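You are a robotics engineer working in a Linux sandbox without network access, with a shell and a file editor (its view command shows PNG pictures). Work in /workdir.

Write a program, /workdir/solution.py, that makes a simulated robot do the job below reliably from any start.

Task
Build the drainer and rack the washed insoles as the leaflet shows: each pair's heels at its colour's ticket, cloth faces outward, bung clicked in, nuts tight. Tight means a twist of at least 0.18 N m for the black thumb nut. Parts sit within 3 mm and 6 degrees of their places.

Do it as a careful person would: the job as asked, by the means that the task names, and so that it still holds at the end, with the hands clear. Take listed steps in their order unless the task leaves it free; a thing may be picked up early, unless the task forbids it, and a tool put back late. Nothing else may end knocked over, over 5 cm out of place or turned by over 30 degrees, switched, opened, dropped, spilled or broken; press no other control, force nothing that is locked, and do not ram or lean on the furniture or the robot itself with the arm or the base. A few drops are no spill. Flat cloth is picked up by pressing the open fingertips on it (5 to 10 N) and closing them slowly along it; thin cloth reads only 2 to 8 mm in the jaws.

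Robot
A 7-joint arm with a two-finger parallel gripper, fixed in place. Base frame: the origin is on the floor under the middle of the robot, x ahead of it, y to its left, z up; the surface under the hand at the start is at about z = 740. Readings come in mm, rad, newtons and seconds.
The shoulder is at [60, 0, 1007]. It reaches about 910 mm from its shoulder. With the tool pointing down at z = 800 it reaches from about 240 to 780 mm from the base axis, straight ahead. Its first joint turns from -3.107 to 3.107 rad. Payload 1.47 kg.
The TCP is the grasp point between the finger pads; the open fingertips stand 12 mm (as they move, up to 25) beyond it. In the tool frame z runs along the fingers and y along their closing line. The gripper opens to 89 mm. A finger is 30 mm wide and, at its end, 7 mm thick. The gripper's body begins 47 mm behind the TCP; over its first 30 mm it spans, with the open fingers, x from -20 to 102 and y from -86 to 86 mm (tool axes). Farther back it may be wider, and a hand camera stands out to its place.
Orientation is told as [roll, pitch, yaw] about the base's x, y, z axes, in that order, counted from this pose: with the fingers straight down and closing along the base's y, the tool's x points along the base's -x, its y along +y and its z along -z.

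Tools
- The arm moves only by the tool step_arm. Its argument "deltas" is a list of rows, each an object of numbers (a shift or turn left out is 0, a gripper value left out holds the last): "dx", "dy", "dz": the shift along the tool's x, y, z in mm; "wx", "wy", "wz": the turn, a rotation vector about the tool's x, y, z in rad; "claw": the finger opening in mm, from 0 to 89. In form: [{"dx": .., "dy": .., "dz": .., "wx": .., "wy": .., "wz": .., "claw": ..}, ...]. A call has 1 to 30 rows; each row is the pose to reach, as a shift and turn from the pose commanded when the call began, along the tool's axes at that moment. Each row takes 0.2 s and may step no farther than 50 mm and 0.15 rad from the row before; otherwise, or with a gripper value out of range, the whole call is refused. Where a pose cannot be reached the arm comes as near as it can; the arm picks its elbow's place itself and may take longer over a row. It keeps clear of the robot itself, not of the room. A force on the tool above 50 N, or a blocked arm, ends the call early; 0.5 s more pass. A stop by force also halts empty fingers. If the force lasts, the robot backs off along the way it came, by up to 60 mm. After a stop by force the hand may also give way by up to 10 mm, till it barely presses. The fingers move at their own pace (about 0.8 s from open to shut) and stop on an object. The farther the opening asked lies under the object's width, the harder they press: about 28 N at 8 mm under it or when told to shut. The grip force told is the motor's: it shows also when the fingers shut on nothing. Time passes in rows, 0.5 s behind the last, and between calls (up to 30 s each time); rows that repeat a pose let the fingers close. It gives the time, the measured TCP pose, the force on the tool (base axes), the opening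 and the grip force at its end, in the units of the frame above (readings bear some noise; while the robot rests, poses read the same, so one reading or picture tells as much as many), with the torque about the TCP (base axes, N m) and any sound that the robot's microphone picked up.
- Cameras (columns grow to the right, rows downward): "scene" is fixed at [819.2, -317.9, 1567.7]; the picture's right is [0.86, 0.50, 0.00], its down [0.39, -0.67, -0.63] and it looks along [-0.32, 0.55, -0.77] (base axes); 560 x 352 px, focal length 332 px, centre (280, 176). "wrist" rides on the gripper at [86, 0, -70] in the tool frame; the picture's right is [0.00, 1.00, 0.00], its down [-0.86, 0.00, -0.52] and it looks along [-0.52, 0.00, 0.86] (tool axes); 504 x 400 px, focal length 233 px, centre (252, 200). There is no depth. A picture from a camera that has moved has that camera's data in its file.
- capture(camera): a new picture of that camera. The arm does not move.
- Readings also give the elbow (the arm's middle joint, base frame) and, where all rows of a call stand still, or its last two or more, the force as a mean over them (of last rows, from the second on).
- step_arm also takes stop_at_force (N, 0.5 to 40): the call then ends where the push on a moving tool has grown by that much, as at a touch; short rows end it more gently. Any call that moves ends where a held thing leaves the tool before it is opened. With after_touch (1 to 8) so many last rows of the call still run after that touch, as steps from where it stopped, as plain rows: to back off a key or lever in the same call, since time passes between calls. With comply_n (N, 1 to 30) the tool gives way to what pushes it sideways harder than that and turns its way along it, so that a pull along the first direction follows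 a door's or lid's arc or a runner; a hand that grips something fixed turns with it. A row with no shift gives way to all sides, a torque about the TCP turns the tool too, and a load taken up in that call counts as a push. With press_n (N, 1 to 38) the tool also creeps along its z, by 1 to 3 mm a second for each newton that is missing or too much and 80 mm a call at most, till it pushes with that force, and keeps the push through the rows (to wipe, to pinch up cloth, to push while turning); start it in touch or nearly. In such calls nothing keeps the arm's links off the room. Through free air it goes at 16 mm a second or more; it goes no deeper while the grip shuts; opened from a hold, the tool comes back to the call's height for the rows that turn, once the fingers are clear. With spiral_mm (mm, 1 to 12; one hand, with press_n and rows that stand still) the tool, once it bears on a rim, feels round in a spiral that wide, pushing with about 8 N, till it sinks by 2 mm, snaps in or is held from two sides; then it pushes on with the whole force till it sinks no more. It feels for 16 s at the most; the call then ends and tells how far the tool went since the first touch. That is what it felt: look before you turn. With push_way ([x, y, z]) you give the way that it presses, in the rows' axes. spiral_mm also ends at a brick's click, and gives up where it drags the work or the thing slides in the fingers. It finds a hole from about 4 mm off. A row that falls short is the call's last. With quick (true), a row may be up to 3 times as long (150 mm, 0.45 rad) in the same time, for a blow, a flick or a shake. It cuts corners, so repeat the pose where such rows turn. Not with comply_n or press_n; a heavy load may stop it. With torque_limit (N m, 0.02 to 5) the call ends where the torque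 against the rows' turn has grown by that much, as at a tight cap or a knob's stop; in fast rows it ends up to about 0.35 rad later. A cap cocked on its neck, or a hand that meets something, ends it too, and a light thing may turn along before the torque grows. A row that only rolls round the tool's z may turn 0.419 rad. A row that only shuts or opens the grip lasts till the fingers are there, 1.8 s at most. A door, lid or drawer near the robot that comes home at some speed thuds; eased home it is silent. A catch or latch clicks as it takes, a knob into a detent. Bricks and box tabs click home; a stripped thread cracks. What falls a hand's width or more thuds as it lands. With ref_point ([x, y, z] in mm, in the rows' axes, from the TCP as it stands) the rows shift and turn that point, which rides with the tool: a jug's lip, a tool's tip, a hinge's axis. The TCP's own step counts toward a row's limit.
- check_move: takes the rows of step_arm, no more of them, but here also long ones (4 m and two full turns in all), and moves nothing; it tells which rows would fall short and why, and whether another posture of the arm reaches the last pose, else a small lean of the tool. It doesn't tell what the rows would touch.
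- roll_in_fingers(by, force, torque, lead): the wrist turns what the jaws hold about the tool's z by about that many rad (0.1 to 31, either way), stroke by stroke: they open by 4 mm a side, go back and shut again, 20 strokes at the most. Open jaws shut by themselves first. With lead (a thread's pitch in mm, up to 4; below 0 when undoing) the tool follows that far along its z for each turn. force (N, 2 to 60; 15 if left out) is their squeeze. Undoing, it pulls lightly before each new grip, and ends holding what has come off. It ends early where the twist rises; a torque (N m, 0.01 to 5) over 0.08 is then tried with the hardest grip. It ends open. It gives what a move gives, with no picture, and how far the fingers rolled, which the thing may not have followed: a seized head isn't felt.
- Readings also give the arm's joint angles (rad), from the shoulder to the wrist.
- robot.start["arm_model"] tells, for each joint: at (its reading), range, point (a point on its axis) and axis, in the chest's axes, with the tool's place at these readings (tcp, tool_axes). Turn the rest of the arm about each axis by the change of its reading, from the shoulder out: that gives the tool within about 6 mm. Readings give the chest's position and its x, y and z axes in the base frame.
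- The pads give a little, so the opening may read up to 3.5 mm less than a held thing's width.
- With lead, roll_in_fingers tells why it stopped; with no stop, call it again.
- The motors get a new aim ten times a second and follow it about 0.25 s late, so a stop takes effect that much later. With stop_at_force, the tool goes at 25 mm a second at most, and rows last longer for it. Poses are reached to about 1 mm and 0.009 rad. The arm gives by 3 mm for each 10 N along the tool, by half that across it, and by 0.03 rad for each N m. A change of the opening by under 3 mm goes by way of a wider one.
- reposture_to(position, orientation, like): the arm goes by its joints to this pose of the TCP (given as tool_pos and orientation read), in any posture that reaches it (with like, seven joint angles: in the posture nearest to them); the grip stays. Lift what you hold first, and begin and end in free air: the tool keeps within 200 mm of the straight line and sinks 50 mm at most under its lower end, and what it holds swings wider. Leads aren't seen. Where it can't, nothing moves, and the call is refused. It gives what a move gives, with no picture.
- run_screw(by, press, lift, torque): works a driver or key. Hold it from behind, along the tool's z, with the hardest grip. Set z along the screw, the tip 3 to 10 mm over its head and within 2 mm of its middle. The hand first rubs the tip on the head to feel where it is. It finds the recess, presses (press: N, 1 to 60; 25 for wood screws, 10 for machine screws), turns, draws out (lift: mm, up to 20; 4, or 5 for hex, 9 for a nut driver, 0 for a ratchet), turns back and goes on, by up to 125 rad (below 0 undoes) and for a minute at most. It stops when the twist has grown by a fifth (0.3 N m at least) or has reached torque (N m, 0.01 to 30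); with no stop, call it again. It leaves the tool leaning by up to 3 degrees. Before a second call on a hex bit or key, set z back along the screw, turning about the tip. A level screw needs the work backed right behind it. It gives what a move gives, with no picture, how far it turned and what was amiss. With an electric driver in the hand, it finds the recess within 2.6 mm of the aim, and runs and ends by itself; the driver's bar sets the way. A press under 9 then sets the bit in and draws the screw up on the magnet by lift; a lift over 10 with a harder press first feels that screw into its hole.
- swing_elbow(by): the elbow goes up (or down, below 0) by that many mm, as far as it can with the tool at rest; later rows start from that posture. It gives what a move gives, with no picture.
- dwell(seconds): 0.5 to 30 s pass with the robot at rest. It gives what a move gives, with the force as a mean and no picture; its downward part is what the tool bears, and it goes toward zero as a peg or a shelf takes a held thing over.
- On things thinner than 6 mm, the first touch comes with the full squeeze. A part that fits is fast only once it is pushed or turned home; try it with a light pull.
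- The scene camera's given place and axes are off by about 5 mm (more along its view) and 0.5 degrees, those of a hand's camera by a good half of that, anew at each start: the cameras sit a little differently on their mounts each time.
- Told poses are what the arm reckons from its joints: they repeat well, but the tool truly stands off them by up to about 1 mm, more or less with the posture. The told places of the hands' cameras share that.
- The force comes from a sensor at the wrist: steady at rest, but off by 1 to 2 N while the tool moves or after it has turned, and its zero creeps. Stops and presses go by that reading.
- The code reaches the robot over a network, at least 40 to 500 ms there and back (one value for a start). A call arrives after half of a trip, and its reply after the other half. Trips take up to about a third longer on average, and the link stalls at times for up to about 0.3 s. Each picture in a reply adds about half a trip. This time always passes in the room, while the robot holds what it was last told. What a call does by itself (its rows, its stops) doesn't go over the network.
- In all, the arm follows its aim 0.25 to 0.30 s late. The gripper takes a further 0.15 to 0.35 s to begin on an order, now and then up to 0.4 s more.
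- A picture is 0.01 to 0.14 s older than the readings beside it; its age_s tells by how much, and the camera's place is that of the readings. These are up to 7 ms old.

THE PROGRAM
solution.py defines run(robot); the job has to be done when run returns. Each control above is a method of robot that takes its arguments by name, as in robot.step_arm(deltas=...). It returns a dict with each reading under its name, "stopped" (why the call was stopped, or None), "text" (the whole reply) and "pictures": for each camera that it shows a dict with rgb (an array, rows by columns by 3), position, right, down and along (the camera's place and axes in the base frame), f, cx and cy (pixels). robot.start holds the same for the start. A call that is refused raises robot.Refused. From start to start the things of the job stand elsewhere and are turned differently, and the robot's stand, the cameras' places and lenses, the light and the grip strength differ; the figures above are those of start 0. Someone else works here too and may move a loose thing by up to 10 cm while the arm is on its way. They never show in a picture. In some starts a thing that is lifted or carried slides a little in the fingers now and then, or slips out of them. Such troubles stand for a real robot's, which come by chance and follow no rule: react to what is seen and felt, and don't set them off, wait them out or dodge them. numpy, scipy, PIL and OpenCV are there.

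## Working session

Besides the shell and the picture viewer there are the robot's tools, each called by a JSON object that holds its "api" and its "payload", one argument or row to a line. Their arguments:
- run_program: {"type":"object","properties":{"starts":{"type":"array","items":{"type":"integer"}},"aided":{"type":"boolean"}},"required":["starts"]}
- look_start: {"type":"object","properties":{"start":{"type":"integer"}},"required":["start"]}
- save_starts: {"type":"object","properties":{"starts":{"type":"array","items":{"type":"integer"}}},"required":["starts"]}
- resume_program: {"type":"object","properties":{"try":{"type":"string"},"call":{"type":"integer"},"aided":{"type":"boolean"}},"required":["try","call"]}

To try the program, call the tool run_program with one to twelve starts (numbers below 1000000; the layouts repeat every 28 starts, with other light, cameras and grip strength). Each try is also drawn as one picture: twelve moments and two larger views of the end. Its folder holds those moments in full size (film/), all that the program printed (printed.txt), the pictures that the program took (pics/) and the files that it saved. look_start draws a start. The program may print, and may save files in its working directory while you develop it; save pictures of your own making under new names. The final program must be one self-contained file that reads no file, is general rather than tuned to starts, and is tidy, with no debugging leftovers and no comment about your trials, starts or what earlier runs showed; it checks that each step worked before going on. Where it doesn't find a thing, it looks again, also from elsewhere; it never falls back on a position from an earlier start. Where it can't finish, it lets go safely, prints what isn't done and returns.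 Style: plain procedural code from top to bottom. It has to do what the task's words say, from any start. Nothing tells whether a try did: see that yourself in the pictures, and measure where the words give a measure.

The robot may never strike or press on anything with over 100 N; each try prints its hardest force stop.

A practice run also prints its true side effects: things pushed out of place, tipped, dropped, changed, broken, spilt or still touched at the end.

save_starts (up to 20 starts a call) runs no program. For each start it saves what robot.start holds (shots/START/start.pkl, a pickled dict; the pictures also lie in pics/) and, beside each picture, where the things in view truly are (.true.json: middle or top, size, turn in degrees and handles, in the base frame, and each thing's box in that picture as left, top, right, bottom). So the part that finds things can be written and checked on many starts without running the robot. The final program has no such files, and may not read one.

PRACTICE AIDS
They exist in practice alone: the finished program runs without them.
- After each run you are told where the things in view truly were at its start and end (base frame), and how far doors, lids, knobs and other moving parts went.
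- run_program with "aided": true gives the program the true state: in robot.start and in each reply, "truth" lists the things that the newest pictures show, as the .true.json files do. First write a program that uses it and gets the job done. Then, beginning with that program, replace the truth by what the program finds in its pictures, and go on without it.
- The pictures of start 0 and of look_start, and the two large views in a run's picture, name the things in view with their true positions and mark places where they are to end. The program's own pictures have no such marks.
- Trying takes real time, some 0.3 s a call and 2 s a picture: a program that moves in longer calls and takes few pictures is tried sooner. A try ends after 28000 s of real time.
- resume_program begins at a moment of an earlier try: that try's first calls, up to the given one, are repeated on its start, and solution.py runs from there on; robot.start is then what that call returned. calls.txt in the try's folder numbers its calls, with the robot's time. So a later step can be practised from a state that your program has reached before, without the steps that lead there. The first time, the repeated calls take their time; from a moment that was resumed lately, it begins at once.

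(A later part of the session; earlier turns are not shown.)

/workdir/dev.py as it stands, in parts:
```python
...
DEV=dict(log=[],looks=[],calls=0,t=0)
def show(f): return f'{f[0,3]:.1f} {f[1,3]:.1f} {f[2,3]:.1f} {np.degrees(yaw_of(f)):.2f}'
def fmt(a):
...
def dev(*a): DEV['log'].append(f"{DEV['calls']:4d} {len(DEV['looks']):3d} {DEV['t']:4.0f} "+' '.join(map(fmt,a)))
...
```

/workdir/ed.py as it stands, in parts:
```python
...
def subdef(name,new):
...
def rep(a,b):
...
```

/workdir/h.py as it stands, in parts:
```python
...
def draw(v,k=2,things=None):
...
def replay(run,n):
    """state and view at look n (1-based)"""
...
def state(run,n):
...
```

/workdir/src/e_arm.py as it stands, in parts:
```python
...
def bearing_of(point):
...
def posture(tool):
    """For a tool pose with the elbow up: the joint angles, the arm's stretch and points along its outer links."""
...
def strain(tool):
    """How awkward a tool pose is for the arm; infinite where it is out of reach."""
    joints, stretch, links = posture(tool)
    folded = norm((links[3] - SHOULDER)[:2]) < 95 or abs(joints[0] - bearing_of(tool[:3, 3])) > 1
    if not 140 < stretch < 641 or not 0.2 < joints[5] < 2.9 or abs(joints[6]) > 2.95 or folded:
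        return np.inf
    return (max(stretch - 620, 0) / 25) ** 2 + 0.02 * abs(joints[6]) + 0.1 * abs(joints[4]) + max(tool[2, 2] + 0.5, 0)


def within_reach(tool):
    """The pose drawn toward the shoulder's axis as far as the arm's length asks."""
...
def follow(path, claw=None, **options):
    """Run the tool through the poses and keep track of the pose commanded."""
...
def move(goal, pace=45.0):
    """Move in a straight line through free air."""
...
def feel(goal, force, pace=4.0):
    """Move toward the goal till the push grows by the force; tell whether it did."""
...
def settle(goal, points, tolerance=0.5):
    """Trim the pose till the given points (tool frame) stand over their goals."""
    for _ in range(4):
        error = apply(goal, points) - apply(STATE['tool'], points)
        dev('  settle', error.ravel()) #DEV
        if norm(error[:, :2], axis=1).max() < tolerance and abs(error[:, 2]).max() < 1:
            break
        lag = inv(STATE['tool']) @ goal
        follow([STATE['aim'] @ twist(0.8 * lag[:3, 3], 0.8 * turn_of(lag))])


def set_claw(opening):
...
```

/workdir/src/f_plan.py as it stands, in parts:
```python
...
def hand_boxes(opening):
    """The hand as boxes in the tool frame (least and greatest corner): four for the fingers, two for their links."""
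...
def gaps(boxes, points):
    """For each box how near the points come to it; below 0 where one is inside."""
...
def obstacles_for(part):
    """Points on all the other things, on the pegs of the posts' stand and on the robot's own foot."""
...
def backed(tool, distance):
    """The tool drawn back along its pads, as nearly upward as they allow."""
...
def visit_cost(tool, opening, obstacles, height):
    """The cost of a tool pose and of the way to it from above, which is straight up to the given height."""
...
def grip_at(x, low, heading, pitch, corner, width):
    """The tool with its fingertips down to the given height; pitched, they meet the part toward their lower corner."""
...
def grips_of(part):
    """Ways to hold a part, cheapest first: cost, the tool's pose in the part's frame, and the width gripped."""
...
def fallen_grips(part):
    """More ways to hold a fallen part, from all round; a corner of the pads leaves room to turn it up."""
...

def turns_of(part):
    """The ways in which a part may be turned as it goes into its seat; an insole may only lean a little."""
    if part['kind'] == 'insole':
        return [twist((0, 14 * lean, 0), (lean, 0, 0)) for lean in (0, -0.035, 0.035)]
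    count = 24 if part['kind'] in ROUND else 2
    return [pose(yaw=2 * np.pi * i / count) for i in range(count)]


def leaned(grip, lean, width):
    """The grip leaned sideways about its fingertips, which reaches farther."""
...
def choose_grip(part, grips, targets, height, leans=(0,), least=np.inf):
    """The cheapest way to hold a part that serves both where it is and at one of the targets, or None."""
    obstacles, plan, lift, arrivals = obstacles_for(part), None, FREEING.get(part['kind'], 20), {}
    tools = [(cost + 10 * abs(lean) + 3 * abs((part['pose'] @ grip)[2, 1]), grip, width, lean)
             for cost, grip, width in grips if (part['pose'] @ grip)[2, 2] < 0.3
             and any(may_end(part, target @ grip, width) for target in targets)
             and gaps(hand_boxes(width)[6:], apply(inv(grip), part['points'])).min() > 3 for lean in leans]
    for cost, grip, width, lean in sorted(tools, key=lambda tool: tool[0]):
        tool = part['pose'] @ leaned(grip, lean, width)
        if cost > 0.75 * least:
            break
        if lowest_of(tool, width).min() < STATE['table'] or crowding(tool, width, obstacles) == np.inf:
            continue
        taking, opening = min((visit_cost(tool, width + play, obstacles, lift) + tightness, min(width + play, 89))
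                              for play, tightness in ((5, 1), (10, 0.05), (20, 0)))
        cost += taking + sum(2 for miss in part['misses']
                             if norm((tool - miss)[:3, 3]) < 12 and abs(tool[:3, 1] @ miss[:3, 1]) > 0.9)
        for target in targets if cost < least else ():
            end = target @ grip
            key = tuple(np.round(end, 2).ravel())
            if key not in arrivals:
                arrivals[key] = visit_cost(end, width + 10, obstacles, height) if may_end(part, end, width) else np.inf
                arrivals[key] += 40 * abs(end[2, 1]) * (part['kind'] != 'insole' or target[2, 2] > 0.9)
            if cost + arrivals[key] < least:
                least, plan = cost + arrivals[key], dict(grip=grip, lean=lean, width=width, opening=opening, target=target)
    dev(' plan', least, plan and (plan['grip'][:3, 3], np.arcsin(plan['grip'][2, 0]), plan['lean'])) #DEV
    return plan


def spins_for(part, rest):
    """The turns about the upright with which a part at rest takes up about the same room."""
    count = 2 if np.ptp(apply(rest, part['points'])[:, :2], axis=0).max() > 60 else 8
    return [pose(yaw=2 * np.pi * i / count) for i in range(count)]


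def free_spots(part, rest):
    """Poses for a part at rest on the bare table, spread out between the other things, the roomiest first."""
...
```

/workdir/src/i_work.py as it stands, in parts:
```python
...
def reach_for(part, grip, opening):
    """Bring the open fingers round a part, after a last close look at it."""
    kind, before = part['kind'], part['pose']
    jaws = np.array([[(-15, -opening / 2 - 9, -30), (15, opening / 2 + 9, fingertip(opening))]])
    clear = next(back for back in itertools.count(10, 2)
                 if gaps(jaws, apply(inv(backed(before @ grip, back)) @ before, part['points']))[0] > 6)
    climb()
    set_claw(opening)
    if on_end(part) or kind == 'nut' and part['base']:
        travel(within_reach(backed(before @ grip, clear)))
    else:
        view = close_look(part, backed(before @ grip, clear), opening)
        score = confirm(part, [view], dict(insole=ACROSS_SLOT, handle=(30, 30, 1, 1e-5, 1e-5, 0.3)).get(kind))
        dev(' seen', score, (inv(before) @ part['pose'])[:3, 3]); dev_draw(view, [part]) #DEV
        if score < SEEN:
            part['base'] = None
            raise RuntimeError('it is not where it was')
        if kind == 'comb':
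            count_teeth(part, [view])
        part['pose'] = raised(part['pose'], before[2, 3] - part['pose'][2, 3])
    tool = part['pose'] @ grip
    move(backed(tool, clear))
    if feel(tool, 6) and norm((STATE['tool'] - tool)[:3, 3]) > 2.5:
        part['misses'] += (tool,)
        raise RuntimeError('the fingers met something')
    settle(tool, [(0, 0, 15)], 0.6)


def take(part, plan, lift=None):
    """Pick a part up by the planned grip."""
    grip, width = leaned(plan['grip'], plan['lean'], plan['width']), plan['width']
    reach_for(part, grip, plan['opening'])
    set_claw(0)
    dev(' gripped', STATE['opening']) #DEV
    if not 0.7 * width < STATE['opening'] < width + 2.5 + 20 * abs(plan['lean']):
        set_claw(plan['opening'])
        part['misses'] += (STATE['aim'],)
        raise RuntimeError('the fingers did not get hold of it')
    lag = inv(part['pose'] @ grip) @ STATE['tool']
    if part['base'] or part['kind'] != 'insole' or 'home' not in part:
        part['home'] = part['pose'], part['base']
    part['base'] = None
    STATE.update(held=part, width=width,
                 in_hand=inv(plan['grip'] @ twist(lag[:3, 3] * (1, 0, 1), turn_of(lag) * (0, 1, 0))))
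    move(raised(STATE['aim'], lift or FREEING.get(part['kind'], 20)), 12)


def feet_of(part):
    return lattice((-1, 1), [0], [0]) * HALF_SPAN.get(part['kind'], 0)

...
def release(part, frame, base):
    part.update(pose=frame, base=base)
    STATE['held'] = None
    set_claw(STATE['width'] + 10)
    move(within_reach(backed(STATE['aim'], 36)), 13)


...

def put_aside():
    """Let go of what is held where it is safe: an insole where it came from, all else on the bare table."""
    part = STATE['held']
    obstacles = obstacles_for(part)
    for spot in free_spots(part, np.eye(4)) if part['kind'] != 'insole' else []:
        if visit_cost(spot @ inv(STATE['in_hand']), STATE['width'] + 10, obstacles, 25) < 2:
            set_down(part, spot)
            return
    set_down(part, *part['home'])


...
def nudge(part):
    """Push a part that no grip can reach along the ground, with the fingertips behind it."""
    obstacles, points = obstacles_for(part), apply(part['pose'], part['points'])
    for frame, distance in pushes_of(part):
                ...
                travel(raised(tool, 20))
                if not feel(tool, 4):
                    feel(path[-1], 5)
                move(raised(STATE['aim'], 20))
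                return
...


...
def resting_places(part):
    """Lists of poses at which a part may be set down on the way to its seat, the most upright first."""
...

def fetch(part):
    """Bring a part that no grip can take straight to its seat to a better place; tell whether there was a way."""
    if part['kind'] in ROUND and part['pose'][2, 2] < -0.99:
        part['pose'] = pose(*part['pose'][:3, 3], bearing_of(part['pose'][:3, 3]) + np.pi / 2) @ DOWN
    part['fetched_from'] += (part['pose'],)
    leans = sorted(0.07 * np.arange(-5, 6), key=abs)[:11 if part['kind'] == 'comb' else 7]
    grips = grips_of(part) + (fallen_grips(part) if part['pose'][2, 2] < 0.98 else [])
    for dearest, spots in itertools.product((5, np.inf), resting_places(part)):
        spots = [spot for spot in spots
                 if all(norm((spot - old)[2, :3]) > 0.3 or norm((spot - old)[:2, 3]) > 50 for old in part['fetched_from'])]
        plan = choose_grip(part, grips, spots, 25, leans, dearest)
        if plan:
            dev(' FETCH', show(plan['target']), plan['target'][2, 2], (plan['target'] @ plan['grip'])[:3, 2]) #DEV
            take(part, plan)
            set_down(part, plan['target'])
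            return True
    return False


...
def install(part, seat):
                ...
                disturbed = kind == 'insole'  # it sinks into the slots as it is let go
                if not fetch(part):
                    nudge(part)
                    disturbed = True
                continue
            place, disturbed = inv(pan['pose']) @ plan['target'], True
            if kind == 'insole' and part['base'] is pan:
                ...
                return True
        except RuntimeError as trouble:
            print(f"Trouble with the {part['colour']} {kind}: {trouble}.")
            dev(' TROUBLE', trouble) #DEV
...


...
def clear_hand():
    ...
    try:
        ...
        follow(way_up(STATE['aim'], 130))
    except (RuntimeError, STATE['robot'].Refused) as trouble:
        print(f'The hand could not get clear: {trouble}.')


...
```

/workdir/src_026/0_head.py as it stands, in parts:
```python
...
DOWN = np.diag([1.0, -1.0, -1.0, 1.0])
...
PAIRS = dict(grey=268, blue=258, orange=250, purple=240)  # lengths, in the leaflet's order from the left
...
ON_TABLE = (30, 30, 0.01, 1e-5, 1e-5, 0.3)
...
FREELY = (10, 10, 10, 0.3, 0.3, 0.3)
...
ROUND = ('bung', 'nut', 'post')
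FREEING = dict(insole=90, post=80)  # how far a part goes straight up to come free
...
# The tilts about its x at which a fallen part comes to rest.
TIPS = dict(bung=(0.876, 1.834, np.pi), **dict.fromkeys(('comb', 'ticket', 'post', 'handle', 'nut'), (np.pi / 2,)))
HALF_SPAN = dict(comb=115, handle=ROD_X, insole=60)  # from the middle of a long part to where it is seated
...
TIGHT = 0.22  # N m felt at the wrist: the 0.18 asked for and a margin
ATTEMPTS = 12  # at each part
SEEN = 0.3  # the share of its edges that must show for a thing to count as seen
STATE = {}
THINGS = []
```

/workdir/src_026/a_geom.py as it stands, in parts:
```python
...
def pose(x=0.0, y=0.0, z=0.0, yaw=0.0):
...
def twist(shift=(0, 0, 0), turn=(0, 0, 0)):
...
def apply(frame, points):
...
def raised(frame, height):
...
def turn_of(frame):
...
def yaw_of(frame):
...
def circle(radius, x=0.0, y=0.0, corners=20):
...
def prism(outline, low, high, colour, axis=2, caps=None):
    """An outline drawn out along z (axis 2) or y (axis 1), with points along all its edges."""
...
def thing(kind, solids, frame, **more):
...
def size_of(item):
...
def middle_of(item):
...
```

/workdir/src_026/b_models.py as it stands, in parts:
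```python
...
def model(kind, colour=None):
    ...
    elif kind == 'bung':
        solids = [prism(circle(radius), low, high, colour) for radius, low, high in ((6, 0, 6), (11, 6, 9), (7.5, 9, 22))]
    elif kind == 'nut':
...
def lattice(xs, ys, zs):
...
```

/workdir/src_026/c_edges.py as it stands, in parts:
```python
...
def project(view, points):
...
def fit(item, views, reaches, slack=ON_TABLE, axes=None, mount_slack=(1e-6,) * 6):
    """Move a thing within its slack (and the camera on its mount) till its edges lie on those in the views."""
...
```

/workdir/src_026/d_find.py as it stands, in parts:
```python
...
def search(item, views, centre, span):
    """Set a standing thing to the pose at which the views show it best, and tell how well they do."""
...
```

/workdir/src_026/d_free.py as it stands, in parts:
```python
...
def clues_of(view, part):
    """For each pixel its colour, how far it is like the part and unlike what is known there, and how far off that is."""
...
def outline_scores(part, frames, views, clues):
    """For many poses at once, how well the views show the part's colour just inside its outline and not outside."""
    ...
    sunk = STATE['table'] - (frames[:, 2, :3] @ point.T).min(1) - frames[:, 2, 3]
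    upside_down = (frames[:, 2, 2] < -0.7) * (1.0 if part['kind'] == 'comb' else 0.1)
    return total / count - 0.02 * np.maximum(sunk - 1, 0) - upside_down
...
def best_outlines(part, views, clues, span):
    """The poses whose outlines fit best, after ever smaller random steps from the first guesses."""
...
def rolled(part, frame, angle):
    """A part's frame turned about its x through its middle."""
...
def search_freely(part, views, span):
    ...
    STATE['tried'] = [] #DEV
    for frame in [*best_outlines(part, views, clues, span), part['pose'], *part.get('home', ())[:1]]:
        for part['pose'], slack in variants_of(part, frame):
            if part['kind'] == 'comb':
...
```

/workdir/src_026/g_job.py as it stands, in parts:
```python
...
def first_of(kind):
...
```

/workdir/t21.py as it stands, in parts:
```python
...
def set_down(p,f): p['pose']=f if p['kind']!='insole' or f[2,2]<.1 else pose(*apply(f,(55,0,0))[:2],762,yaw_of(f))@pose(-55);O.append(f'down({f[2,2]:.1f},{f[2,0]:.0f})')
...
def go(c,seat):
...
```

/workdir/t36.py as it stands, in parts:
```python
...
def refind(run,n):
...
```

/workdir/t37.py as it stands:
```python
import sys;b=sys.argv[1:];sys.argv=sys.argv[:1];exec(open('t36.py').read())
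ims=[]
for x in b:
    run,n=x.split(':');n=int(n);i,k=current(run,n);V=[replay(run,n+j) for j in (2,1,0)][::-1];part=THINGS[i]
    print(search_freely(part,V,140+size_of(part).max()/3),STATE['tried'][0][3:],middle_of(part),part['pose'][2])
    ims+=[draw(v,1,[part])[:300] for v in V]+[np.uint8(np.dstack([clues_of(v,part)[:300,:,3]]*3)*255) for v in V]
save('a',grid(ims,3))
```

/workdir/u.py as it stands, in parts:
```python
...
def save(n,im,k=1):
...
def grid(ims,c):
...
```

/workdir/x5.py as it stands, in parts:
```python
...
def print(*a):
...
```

```bash
cd /workdir && export OMP_NUM_THREADS=1; cat t21.py; grep FETCH runs/027_start147/log.txt | sed -n 3,4p; cat > t42.py <<'E'
import sys;sys.argv=sys.argv[:1];exec(open('t36.py').read())
part,seat=refind('027_start147',62)
_take=take
def take(p,plan):
    t=p['pose']@plan['grip']
    for b in (0,30,60,90,120): print(b,posture(backed(t,b))[:2],strain(backed(t,b)))
print(go(part,seat))
E
python t42.py
```

```text
__name__='x';exec(open('drops.py').read())
D=drops();res=pickle.load(open('v/res.pkl','rb'));O=[]
def take(p,plan): t=p['pose']@plan['grip'];O.append(f"take(w{plan['width']} o{plan['opening']} p{np.arctan2(t[2,0],-t[2,2]):.1f} s{t[2,1]:.1f})")
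def set_down(p,f): p['pose']=f if p['kind']!='insole' or f[2,2]<.1 else pose(*apply(f,(55,0,0))[:2],762,yaw_of(f))@pose(-55);O.append(f'down({f[2,2]:.1f},{f[2,0]:.0f})')
def climb(*a): pass
set_claw=travel=move=climb
def feel(g,f):
    if f==4: STATE['g']=g
    else: part['pose']=pose(*(g-STATE['g'])[:3,3])@part['pose'];O.append(f"nudge{np.int32((g-STATE['g'])[:2,3])}")
def go(c,seat):
  pan=first_of('pan');O[:]=[];t=time.time()
  for i in range(5):
    plan=choose_grip(c,grips_of(c),[pan['pose']@seat@t for t in turns_of(c)],ENTRY[c['kind']]+14)
    if plan: take(c,plan);O.append('OK');break
    try: fetch(c) or nudge(c)
    except LookupError as e: O.append('NONE');break
  return ' '.join(O)+' %.0fs'%(time.time()-t)
if len(sys.argv)>1:
 for k in eval(sys.argv[1]):
    d=D[k];state(d['run'],d['n']+1);part=THINGS[d['i']];pan=first_of('pan')
    for p,seat in steps():
        if p is part: break
        p.update(pose=pan['pose']@seat,base=pan)
    part['pose']=res[k]
    print(k,d['kind'],'%.0f'%np.degrees(np.arccos(min(part['pose'][2,2],1))),go(part,seat),flush=True)
 310  62  663  FETCH 486.1 -164.8 859.0 -36.92 0.00 [-0.6 -0.8 -0.07]
 325  63  727  FETCH 559.4 -145.0 740.0 -166.19 1.00 [-0.64 -0.16 -0.76]
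0 (array([-0.08, -0.18,  0.  ,  2.82,  0.17,  0.47,  1.9 ]), np.float64(233.72732619800877)) 0.05507969206508802
30 (array([-0.08, -0.28,  0.  ,  2.8 ,  0.14,  0.6 ,  1.93]), np.float64(239.72371531121755)) 0.05237548373732617
60 (array([-0.09, -0.37,  0.  ,  2.77,  0.12,  0.72,  1.95]), np.float64(249.32284427491584)) 0.05075286259779549
90 (array([-0.1 , -0.45,  0.  ,  2.73,  0.1 ,  0.83,  1.96]), np.float64(262.06810636794376)) 0.04972633789406444
120 (array([-0.1 , -0.5 ,  0.  ,  2.67,  0.1 ,  0.94,  1.97]), np.float64(277.5039410890121)) 0.049055910514550924
0 (array([-0.47,  1.01,  0.  ,  0.86,  0.15,  2.11,  0.2 ]), np.float64(631.998655745109)) 0.24975453598599376
30 (array([-0.47,  1.  ,  0.  ,  0.79,  0.16,  2.19,  0.21]), np.float64(636.5873251088715)) 0.46055067126508614
60 (array([-0.47,  1.02,  0.  ,  0.68,  0.17,  2.29,  0.23]), np.float64(642.5168844005876)) inf
90 (array([-0.48,  1.12,  0.  ,  0.4 ,  0.2 ,  2.46,  0.27]), np.float64(649.6891845326743)) inf
120 (array([-0.48,  1.08,  0.  ,  0.4 ,  0.21,  2.5 ,  0.28]), np.float64(658.2441356348393)) inf
0 (array([-0.28,  0.42,  0.  ,  2.04,  0.  ,  0.68, -0.52]), np.float64(444.84002227013224)) 0.010471975511965975
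30 (array([-0.28,  0.37,  0.  ,  2.03,  0.  ,  0.75, -0.52]), np.float64(447.6853071096514)) 0.010471975511965975
60 (array([-0.28,  0.31,  0.  ,  2.01,  0.  ,  0.82, -0.52]), np.float64(452.50593696705675)) 0.010471975511965975
90 (array([-0.28,  0.26,  0.  ,  1.98,  0.  ,  0.9 , -0.52]), np.float64(459.2397105858824)) 0.010471975511965975
120 (array([-0.28,  0.22,  0.  ,  1.94,  0.  ,  0.98, -0.52]), np.float64(467.80401940083425)) 0.010471975511965975
down(0.0,-1) down(1.0,0) OK 16s
```

```bash
cd /workdir && export OMP_NUM_THREADS=1; cat > t42.py <<'E'
import sys;sys.argv=sys.argv[:1];exec(open('t36.py').read())
ims=[]
for x in '145:40 145:48 145:56 149:33 149:41 149:49 145:33 150:28 144:26 149:26'.split():
    run,n='027_start'+x[:3],int(x[4:]);V=[replay(run,n-j) for j in (5,2,1,0)];state(run,n+1);part=first_of('bung');P=part['pose'];clues=[clues_of(v,part) for v in V];o=[]
    if P[2,3]>800: part,_=refind(run,n);P=part['pose']
    for roll in (0,np.pi):
        part['pose']=rolled(part,P,roll);e=fit(part,V,(4,3,2),ON_TABLE,pose(*middle_of(part)));o+=[e,outline_scores(part,part['pose'][None],V,clues)[0]]
    print(x,np.array(o),[int(v['hand']['pose'][2,3]-740) for v in V])
    for v in V[1:]:
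        c=np.int32(project(v,middle_of(part)));ims.append(cv2.resize(v['p']['rgb'][c[1]-20:c[1]+20,c[0]-20:c[0]+20],None,fx=4,fy=4,interpolation=cv2.INTER_CUBIC))
save('a',grid(ims,6))
E
python t42.py
```

```text
145:40 [0.81 0.7  0.57 0.57] [245, 244, 245, 150]
145:48 [0.83 0.71 0.65 0.58] [245, 245, 244, 245]
145:56 [0.83 0.71 0.66 0.59] [245, 245, 245, 245]
149:33 [0.78 0.72 0.53 0.62] [245, 245, 244, 99]
149:41 [0.79 0.75 0.51 0.61] [244, 150, 150, 100]
149:49 [0.84 0.74 0.62 0.64] [245, 245, 245, 244]
145:33 [0.84 0.71 0.64 0.62] [244, 245, 244, 245]
150:28 [0.67 0.6  0.37 0.57] [245, 244, 244, 244]
144:26 [0.82 0.72 0.52 0.62] [244, 150, 150, 245]
149:26 [0.86 0.75 0.64 0.62] [244, 244, 245, 244]
```

View /workdir/v/a.png

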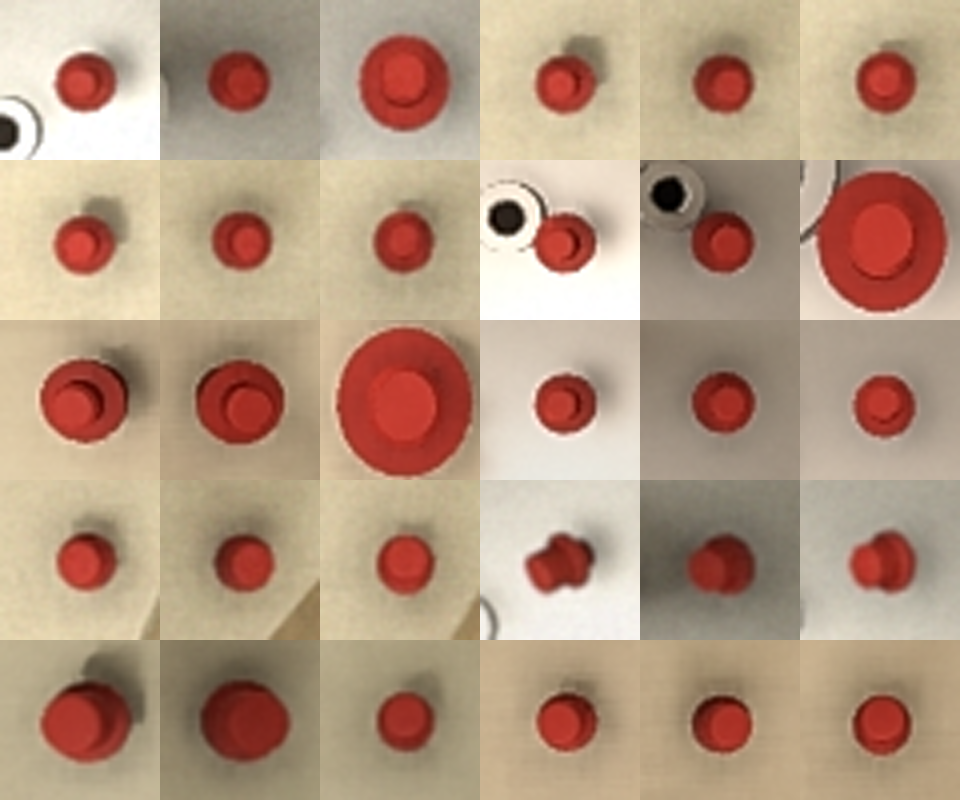

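```bash
cd /workdir && export OMP_NUM_THREADS=1; cat > t42.py <<'E'
import sys;sys.argv=sys.argv[:1];exec(open('t36.py').read())
for x in '145:40 145:48 145:56 149:33 149:41 149:49 145:33 144:26 149:26 146:26 147:26 148:26'.split():
    run,n='027_start'+x[:3],int(x[4:]);V=[replay(run,n-j) for j in (5,2,1,0)];state(run,n+1);part=first_of('bung');P=part['pose'];clues=[clues_of(v,part) for v in V];o=[]
    for F in (P,P@pose(z=15)@DOWN):
        part['pose']=F;e=fit(part,V,(4,3,2),(10,10,10,1e-5,1e-5,1e-5),pose(*middle_of(part)));o+=[e,outline_scores(part,part['pose'][None],V,clues)[0],middle_of(part)[2]-751]
    print(x,P[2,2:],np.array(o))
E
python t42.py
```

```text
145:40 [  1.   753.25] [ 0.81  0.69 13.27  0.87  0.56  6.05]
145:48 [  1.   744.28] [ 0.83  0.71  4.31  0.88  0.54 -2.92]
145:56 [  1.   744.15] [ 0.83  0.71  4.09  0.87  0.54 -3.02]
149:33 [  1.   752.28] [ 0.78  0.72 12.29  0.83  0.61  5.43]
149:41 [  1.   743.87] [ 0.79  0.76  3.81  0.87  0.59 -2.18]
149:49 [  1.   752.57] [ 0.84  0.74 12.57  0.91  0.63  5.46]
145:33 [  1.   740.07] [ 0.84  0.71 -0.1   0.91  0.44 -7.22]
144:26 [  1.   740.03] [ 0.82  0.73 -0.08  0.82  0.48 -5.99]
149:26 [  1.   739.85] [ 0.86  0.74 -0.46  0.92  0.47 -7.53]
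146:26 [  1.   740.05] [ 0.85  0.71  0.95  0.9   0.46 -6.16]
147:26 [  1.   740.02] [ 0.83  0.7   0.3   0.87  0.45 -6.61]
148:26 [  1.   739.95] [ 0.85  0.69 -0.69  0.82  0.44 -6.69]
```

```bash
cd /workdir && export OMP_NUM_THREADS=1; cat > t42.py <<'E'
import sys;sys.argv=sys.argv[:1];exec(open('t36.py').read())
for s in range(3):
  for f in glob.glob(f'shots/{s}/**/*.true.json',recursive=True):
    t=open(f).read(); print('bung' in t,end=' ')
_model=model
for top in (17,18,19,20,21,22,23):
  def model(kind,colour=None):
    m=_model(kind,colour)
    if kind=='bung': m.update(thing(kind,[prism(circle(r), lo, hi, 'red') for r, lo, hi in ((6, 0, 6), (11, 6, 9), (7.5, 9, top))],np.eye(4)))
    return m
  o=[]
  for x in '144:26 150:28 144:33 144:40 146:33 146:40 147:40 148:40'.split():
    run,n='027_start'+x[:3],int(x[4:]);V=[replay(run,n-j) for j in (-1,2,1,0)];state(run,n+1);part=first_of('bung')
    o+=[fit(part,V,(3,2,2),FREELY,pose(*middle_of(part)))]
  print(top,np.array(o),np.mean(o))
E
python t42.py
```

```text
False False False False False False 17 [0.73 0.69 0.65 0.71 0.67 0.67 0.66 0.76] 0.6925965083437018
18 [0.75 0.72 0.67 0.74 0.68 0.67 0.69 0.78] 0.7145060630246922
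19 [0.77 0.77 0.7  0.77 0.73 0.72 0.75 0.83] 0.7548060637204417
20 [0.79 0.79 0.76 0.79 0.78 0.79 0.75 0.84] 0.7871316028947797
21 [0.77 0.74 0.72 0.74 0.75 0.77 0.74 0.84] 0.7594084860306765
22 [0.75 0.68 0.66 0.71 0.68 0.67 0.68 0.81] 0.7068251205861958
23 [0.73 0.64 0.63 0.69 0.66 0.64 0.65 0.77] 0.6767654980774496
```

```bash
cd /workdir && export OMP_NUM_THREADS=1; python - <<'E'
from ed import *
rep("(7.5, 9, 22)","(7.5, 9, 20)")
rep("(0.876, 1.834, np.pi)","(0.876, 1.879, np.pi)")
rep("(1.0 if part['kind'] == 'comb' else 0.1)","dict(comb=1.0, bung=0.0).get(part['kind'], 0.1)")
rep("ATTEMPTS = 12","ATTEMPTS = 20")
rep('''    if not 140 < stretch < 641 or not 0.2 < joints[5] < 2.9 or abs(joints[6]) > 2.95 or folded:''',
'''    wrung = abs(joints[4]) > 2.5 or not 0.2 + 0.2 * abs(joints[4]) < joints[5] < 2.9 or abs(joints[6]) > 2.95
    if not 140 < stretch < 641 or wrung or folded:''')
rep("    move(backed(tool, clear))\n","    move(within_reach(backed(tool, clear)))\n")
rep('''                if not feel(tool, 4):
                    feel(path[-1], 5)
''','''                if feel(tool, 4):
                    move(raised(STATE['aim'], 2))
                feel(raised(path[-1], (STATE['aim'] - tool)[2, 3]), 5)
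''')
rep('''        follow([STATE['aim'] @ twist(0.8 * lag[:3, 3], 0.8 * turn_of(lag))])''','''        follow([STATE['aim'] @ twist(np.clip(0.8 * lag[:3, 3], -4, 4), np.clip(0.8 * turn_of(lag), -0.05, 0.05))])''')
rep('''    if feel(tool, 6) and norm((STATE['tool'] - tool)[:3, 3]) > 2.5:''','''    touched = feel(tool, 6)
    if norm((STATE['tool'] - tool)[:3, 3]) > (2.5 if touched else 5):''')
rep('''        except RuntimeError as trouble:
            print(f"Trouble''','''        except (RuntimeError, STATE['robot'].Refused) as trouble:
            print(f"Trouble''')
E
cat > t42.py <<'E'
import sys;sys.argv=sys.argv[:1];exec(open('t36.py').read())
for x in '145:40 145:48 145:56 149:33 149:41 149:49 145:33 144:26 149:26 146:26 147:26 148:26 146:77'.split():
    run,n='027_start'+x[:3],int(x[4:]);part,_=refind(run,n)
    print(x,part['pose'][2,2:],fmt(STATE['tried'][0][3:]))
print(middle_of(part));V=[replay(run,n-j) for j in (5,2,1,0)];THINGS[:]=[t for t in THINGS if t['kind']!='comb' or t['base']];ims=[draw(v,2,[part])[300:700,200:] for v in V]
part['pose']=pose(264,-68,740,np.radians(95));print(fit(part,V,(4,3,2)),outline_scores(part,part['pose'][None],V,[clues_of(v,part) for v in V]))
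ims+=[draw(v,2,[part])[300:700,200:] for v in V];save('a',grid([ims[i] for i in (0,4,1,5,2,6,3,7)],2))
E
python t42.py
```

```text
145:40 [ -1.   768.07] (0.86 0.69 1.42)
145:48 [ -1.   760.07] (0.87 0.69 1.43)
145:56 [ -1.   760.07] (0.87 0.70 1.43)
149:33 [ -1.   767.85] (0.84 0.74 1.42)
149:41 [ -1.   759.85] (0.88 0.73 1.46)
149:49 [ -1.   767.85] (0.91 0.75 1.50)
145:33 [  1.   740.07] (0.85 0.72 1.42)
144:26 [  1.   740.03] (0.82 0.73 1.40)
149:26 [  1.   739.85] (0.87 0.74 1.46)
146:26 [  1.   740.05] (0.85 0.71 1.42)
147:26 [  1.   740.03] (0.83 0.71 1.40)
148:26 [  1.   739.95] (0.85 0.69 1.40)
146:77 [  0.92 744.32] (0.38 0.52 0.75)
[254.76 -69.32 766.52]
0.534150719495225 [0.46]
```

View /workdir/v/a.png

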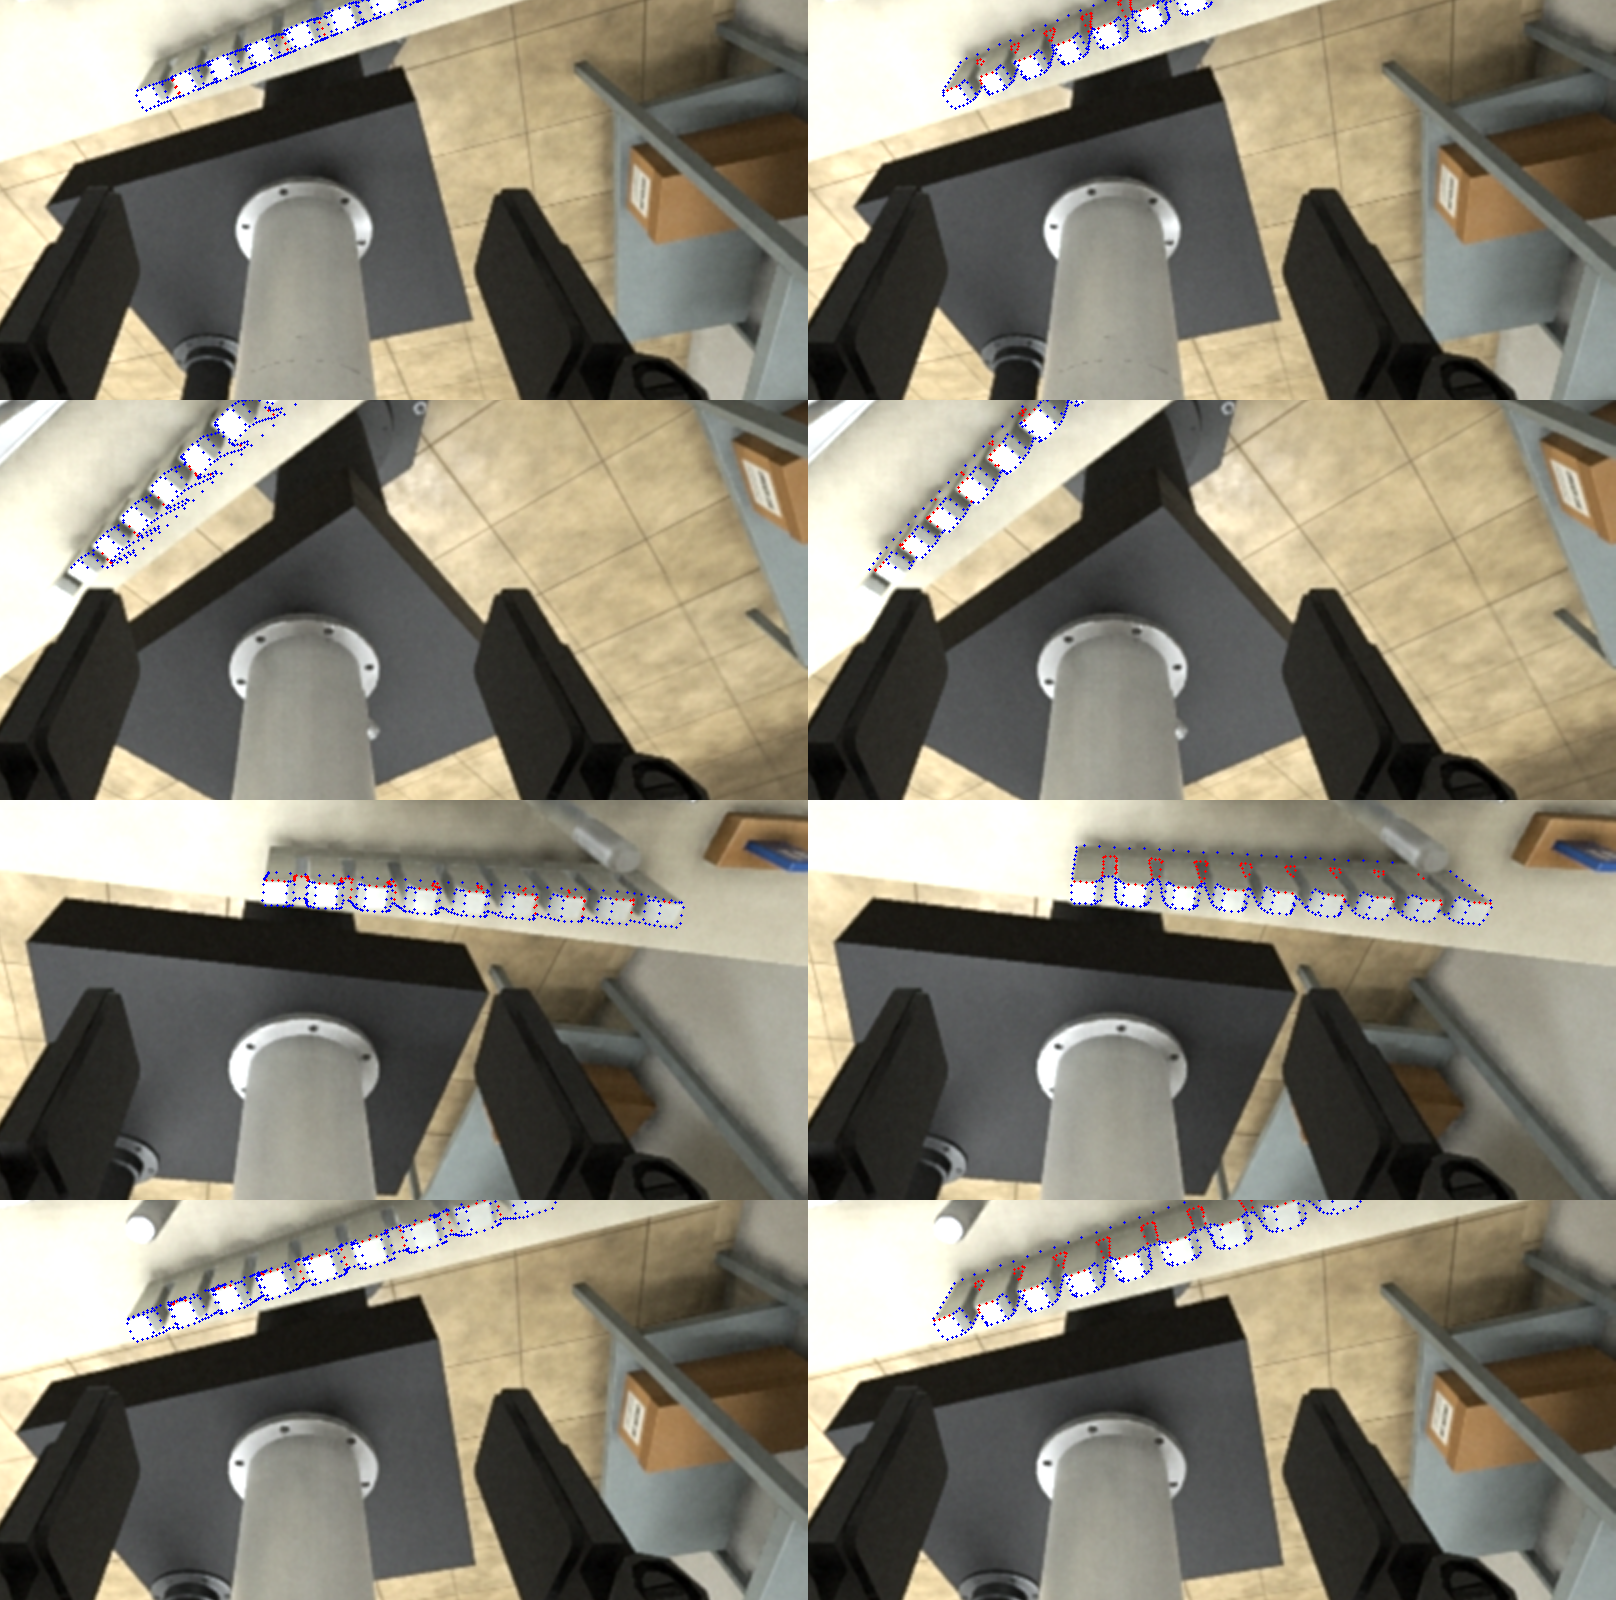

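```bash
cd /workdir && export OMP_NUM_THREADS=1; python - <<'E'
from ed import *
rep('''    for frame in [*best_outlines(part, views, clues, span), part['pose'], *part.get('home', ())[:1]]:
''','''    frames = [*best_outlines(part, views, clues, span), part['pose'], *part.get('home', ())[:1]]
    if part['kind'] == 'comb':
        search(part, views, middle_of(part), span)
        frames.append(part['pose'])
    for frame in frames:
''')
rep('''def turns_of(part):''','''def rough_grips(part):
    """Grips from above across a small part in any direction, to get it out of a tight place; it may turn in the jaws."""
    points, grips = apply(part['pose'], part['points']), []
    low = max(points[:, 2].min() + 1.8, points[:, 2].max() - 15)
    for heading, pitch, side in lattice(np.arange(24) * np.pi / 12, np.arange(-3, 4) * 0.14, (-12, -6, 0, 6, 12)):
        frame = pose(*middle_of(part)[:2], 0, heading)
        width = 2 * round(abs(apply(inv(frame), points)[:, 1]).max())
        tool = frame @ grip_at(side, low, 0, pitch, 13, width)
        grips.append((2 + 3 * abs(pitch) + abs(side) / 10, inv(part['pose']) @ tool, width))
    return grips


def turns_of(part):''')
rep('''             and gaps(hand_boxes(width)[6:], apply(inv(grip), part['points'])).min() > 3 for lean in leans]''',
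'''             and gaps(hand_boxes(width)[6:], apply(inv(grip), part['points'])).min() > 3
             for lean in leans if abs(lean) * width < 2 or part['colour'] not in PAIRS]''')
subdef('fetch','''def fetch(part):
    """Bring a part that no grip can take straight to its seat to a better place; tell whether there was a way."""
    if part['kind'] in ROUND and part['pose'][2, 2] < -0.99:
        part['pose'] = pose(*part['pose'][:3, 3], bearing_of(part['pose'][:3, 3]) + np.pi / 2) @ DOWN
    part['fetched_from'] += (part['pose'],)
    leans = sorted(0.07 * np.arange(-5, 6), key=abs)[:11 if part['kind'] == 'comb' else 7]
    grips = grips_of(part) + (fallen_grips(part) if part['pose'][2, 2] < 0.98 else [])
    return any(shift(part, grips, spots, leans, dearest)
               for dearest, spots in itertools.product((5, np.inf), resting_places(part)))


def pluck(part):
    """Lift a small part out of a tight place anyhow and leave it on the bare table; tell whether there was a way."""
    rest = pose(*-middle_of(part)[:2], -apply(part['pose'], part['points'])[:, 2].min()) @ part['pose']
    return size_of(part).max() < 50 and shift(part, rough_grips(part), free_spots(part, rest))
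''')
rep('''def fetch(part):''','''def shift(part, grips, spots, leans=(0,), dearest=np.inf):
    """Move a part by one of the grips to one of the spots where it has not been yet; tell whether there was a way."""
    spots = [spot for spot in spots
             if all(norm((spot - old)[2, :3]) > 0.3 or norm((spot - old)[:2, 3]) > 50 for old in part['fetched_from'])]
    plan = choose_grip(part, grips, spots, 25, leans, dearest)
    if plan:
        dev(' FETCH', show(plan['target']), plan['target'][2, 2], (plan['target'] @ plan['grip'])[:3, 2]) #DEV
        take(part, plan)
        set_down(part, plan['target'])
    return bool(plan)


def fetch(part):''')
rep('''                if not fetch(part):
                    nudge(part)
                    disturbed = True
''','''                if not fetch(part):
                    disturbed = True
                    if not pluck(part):
                        nudge(part)
''')
rep('''    if not 0.7 * width < STATE['opening'] < width + 2.5 + 20 * abs(plan['lean']):''','''    least = 6 if part['kind'] == 'ticket' and width > 24 and width != 40 else width
    if not 0.7 * least < STATE['opening'] < width + 2.5 + 20 * abs(plan['lean']):''')
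E
sed -i 's/fetch(c) or nudge(c)/fetch(c) or (O.append("P"),pluck(c))[1] or nudge(c)/' t21.py
(timeout 550 python t36.py 027_start144:74 027_start144:82 027_start146:208 027_start147:147 027_start146:77 027_start145:40 > a.txt &  timeout 550 python t36.py 027_start149:112 027_start151:159 027_start151:171 027_start150:117 027_start140:147 2>&1 | head -4 > b.txt; wait); cat a.txt b.txt
```

```text
027_start144:74 0 P take(w16 o36 x-5 p0.0 s-0.0) down(1.0,0) take(w6 o26 x0 p0.0 s-0.0) OK 4s
027_start144:82 90 P take(w42 o52 x-12 p0.0 s-0.0) down(0.0,0) take(w24 o44 x0 p0.9 s0.0) down(1.0,0) take(w6 o26 x1 p-0.1 s0.0) OK 8s
027_start146:208 90 P take(w46 o66 x-4 p-0.1 s-0.0) down(0.0,0) take(w24 o44 x0 p0.9 s0.0) down(1.0,0) take(w6 o26 x0 p0.0 s0.0) OK 11s
027_start147:147 89 P take(w36 o56 x22 p0.0 s-0.0) down(0.0,1) take(w6 o26 x22 p-0.6 s0.0) down(1.0,0) take(w6 o26 x4 p-0.4 s0.0) OK 14s
027_start146:77 0 take(w14 o34 x2 p-0.3 s-0.0) OK 0s
027_start145:40 180 take(w22 o42 x0 p-0.4 s0.0) down(-0.3,0) take(w22 o32 x0 p-0.2 s0.0) down(0.6,0) take(w15 o35 x0 p0.2 s-0.0) OK 7s
027_start149:112 90 P take(w46 o66 x4 p0.1 s0.0) down(-0.0,-0) take(w24 o44 x0 p0.9 s-0.0) down(1.0,0) take(w6 o26 x0 p0.0 s0.0) OK 7s
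027_start151:159 91 take(w6 o16 x22 p-0.6 s0.4) down(1.0,0) take(w6 o26 x0 p0.0 s0.0) OK 4s
027_start151:171 88 P take(w8 o18 x-24 p-0.0 s-0.0) down(0.0,-1) P take(w22 o42 x-23 p-0.0 s-0.0) down(0.0,-1) take(w6 o26 x-17 p-0.3 s-0.0) down(1.0,0) take(w6 o26 x0 p0.0 s0.0) OK 14s
027_start150:117 90 P take(w44 o64 x-0 p-0.0 s0.0) down(-0.0,-0) take(w24 o44 x0 p-0.4 s-0.0) down(0.0,0) take(w24 o44 x0 p-0.6 s-0.0) down(0.0,0) take(w24 o44 x0 p-0.6 s-0.0) down(0.0,0) take(w24 o44 x0 p1.0 s-0.0) down(1.0,0) 12s
```

```bash
cd /workdir && export OMP_NUM_THREADS=1; python - <<'E'
from ed import *
subdef('take','''def take(part, plan, lift=None):
    """Pick a part up by the planned grip."""
    grip, width, insole = leaned(plan['grip'], plan['lean'], plan['width']), plan['width'], part['kind'] == 'insole'
    thinnest = width if insole else min(width, size_of(part).min())
    reach_for(part, grip, plan['opening'])
    set_claw(0)
    dev(' gripped', STATE['opening']) #DEV
    if not 0.7 * thinnest < STATE['opening'] < width + 2.5 + 20 * abs(plan['lean']):
        set_claw(plan['opening'])
        part['misses'] += (STATE['aim'],)
        raise RuntimeError('the fingers did not get hold of it')
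    lag = inv(part['pose'] @ grip) @ STATE['tool']
    if part['base'] or not insole or 'home' not in part:
        part['home'] = part['pose'], part['base']
    part['base'] = None
    STATE.update(held=part, width=thinnest,
                 in_hand=inv(plan['grip'] @ twist(lag[:3, 3] * (1, 0, 1), turn_of(lag) * (0, 1, 0))))
    move(raised(STATE['aim'], lift or FREEING.get(part['kind'], 20)), 12)
    if STATE['opening'] < 0.7 * width:
        raise RuntimeError('it has turned in the fingers')
''')
rep("    set_claw(STATE['width'] + 10)\n","    set_claw(STATE['opening'] + 10)\n")
subdef('put_aside','''def put_aside():
    """Let go of what is held where it is safe: an insole where it came from, all else on the bare table."""
    part = STATE['held']
    part['pose'], obstacles = STATE['tool'] @ STATE['in_hand'], obstacles_for(part)
    for spot in free_spots(part, present_rest(part)) if part['kind'] != 'insole' else []:
        if visit_cost(spot @ inv(STATE['in_hand']), STATE['opening'] + 10, obstacles, 25) < 2:
            set_down(part, spot)
            return
    set_down(part, *part['home'])
''')
subdef('pluck','''def pluck(part):
    """Lift a small part out of a tight place anyhow and leave it on the bare table; tell whether there was a way."""
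    return size_of(part).max() < 50 and shift(part, rough_grips(part), free_spots(part, present_rest(part)))
''')
rep('''def spins_for(part, rest):''','''def present_rest(part):
    """The part tilted as it is now, resting with its middle over the origin."""
    lowest = apply(part['pose'], part['points'])[:, 2].min()
    return pose(yaw=-yaw_of(part['pose'])) @ pose(*-middle_of(part)[:2], -lowest) @ part['pose']


def spins_for(part, rest):''')
E
timeout 300 python t37.py 027_start148:71 027_start147:103
```

```text
0.7884702052443298 (np.float64(0.4884486644237312), np.float64(0.4286022011722837), np.float64(0.7884702052443298)) [ 270.6  -264.65  792.88] [ -0.01   0.1    0.99 772.98]
1.2902325145154305 (np.float64(0.8419768623661789), np.float64(0.6403652173560738), np.float64(1.2902325145154305)) [300.62 -50.84 777.33] [ -0.67   0.52  -0.53 787.83]
```

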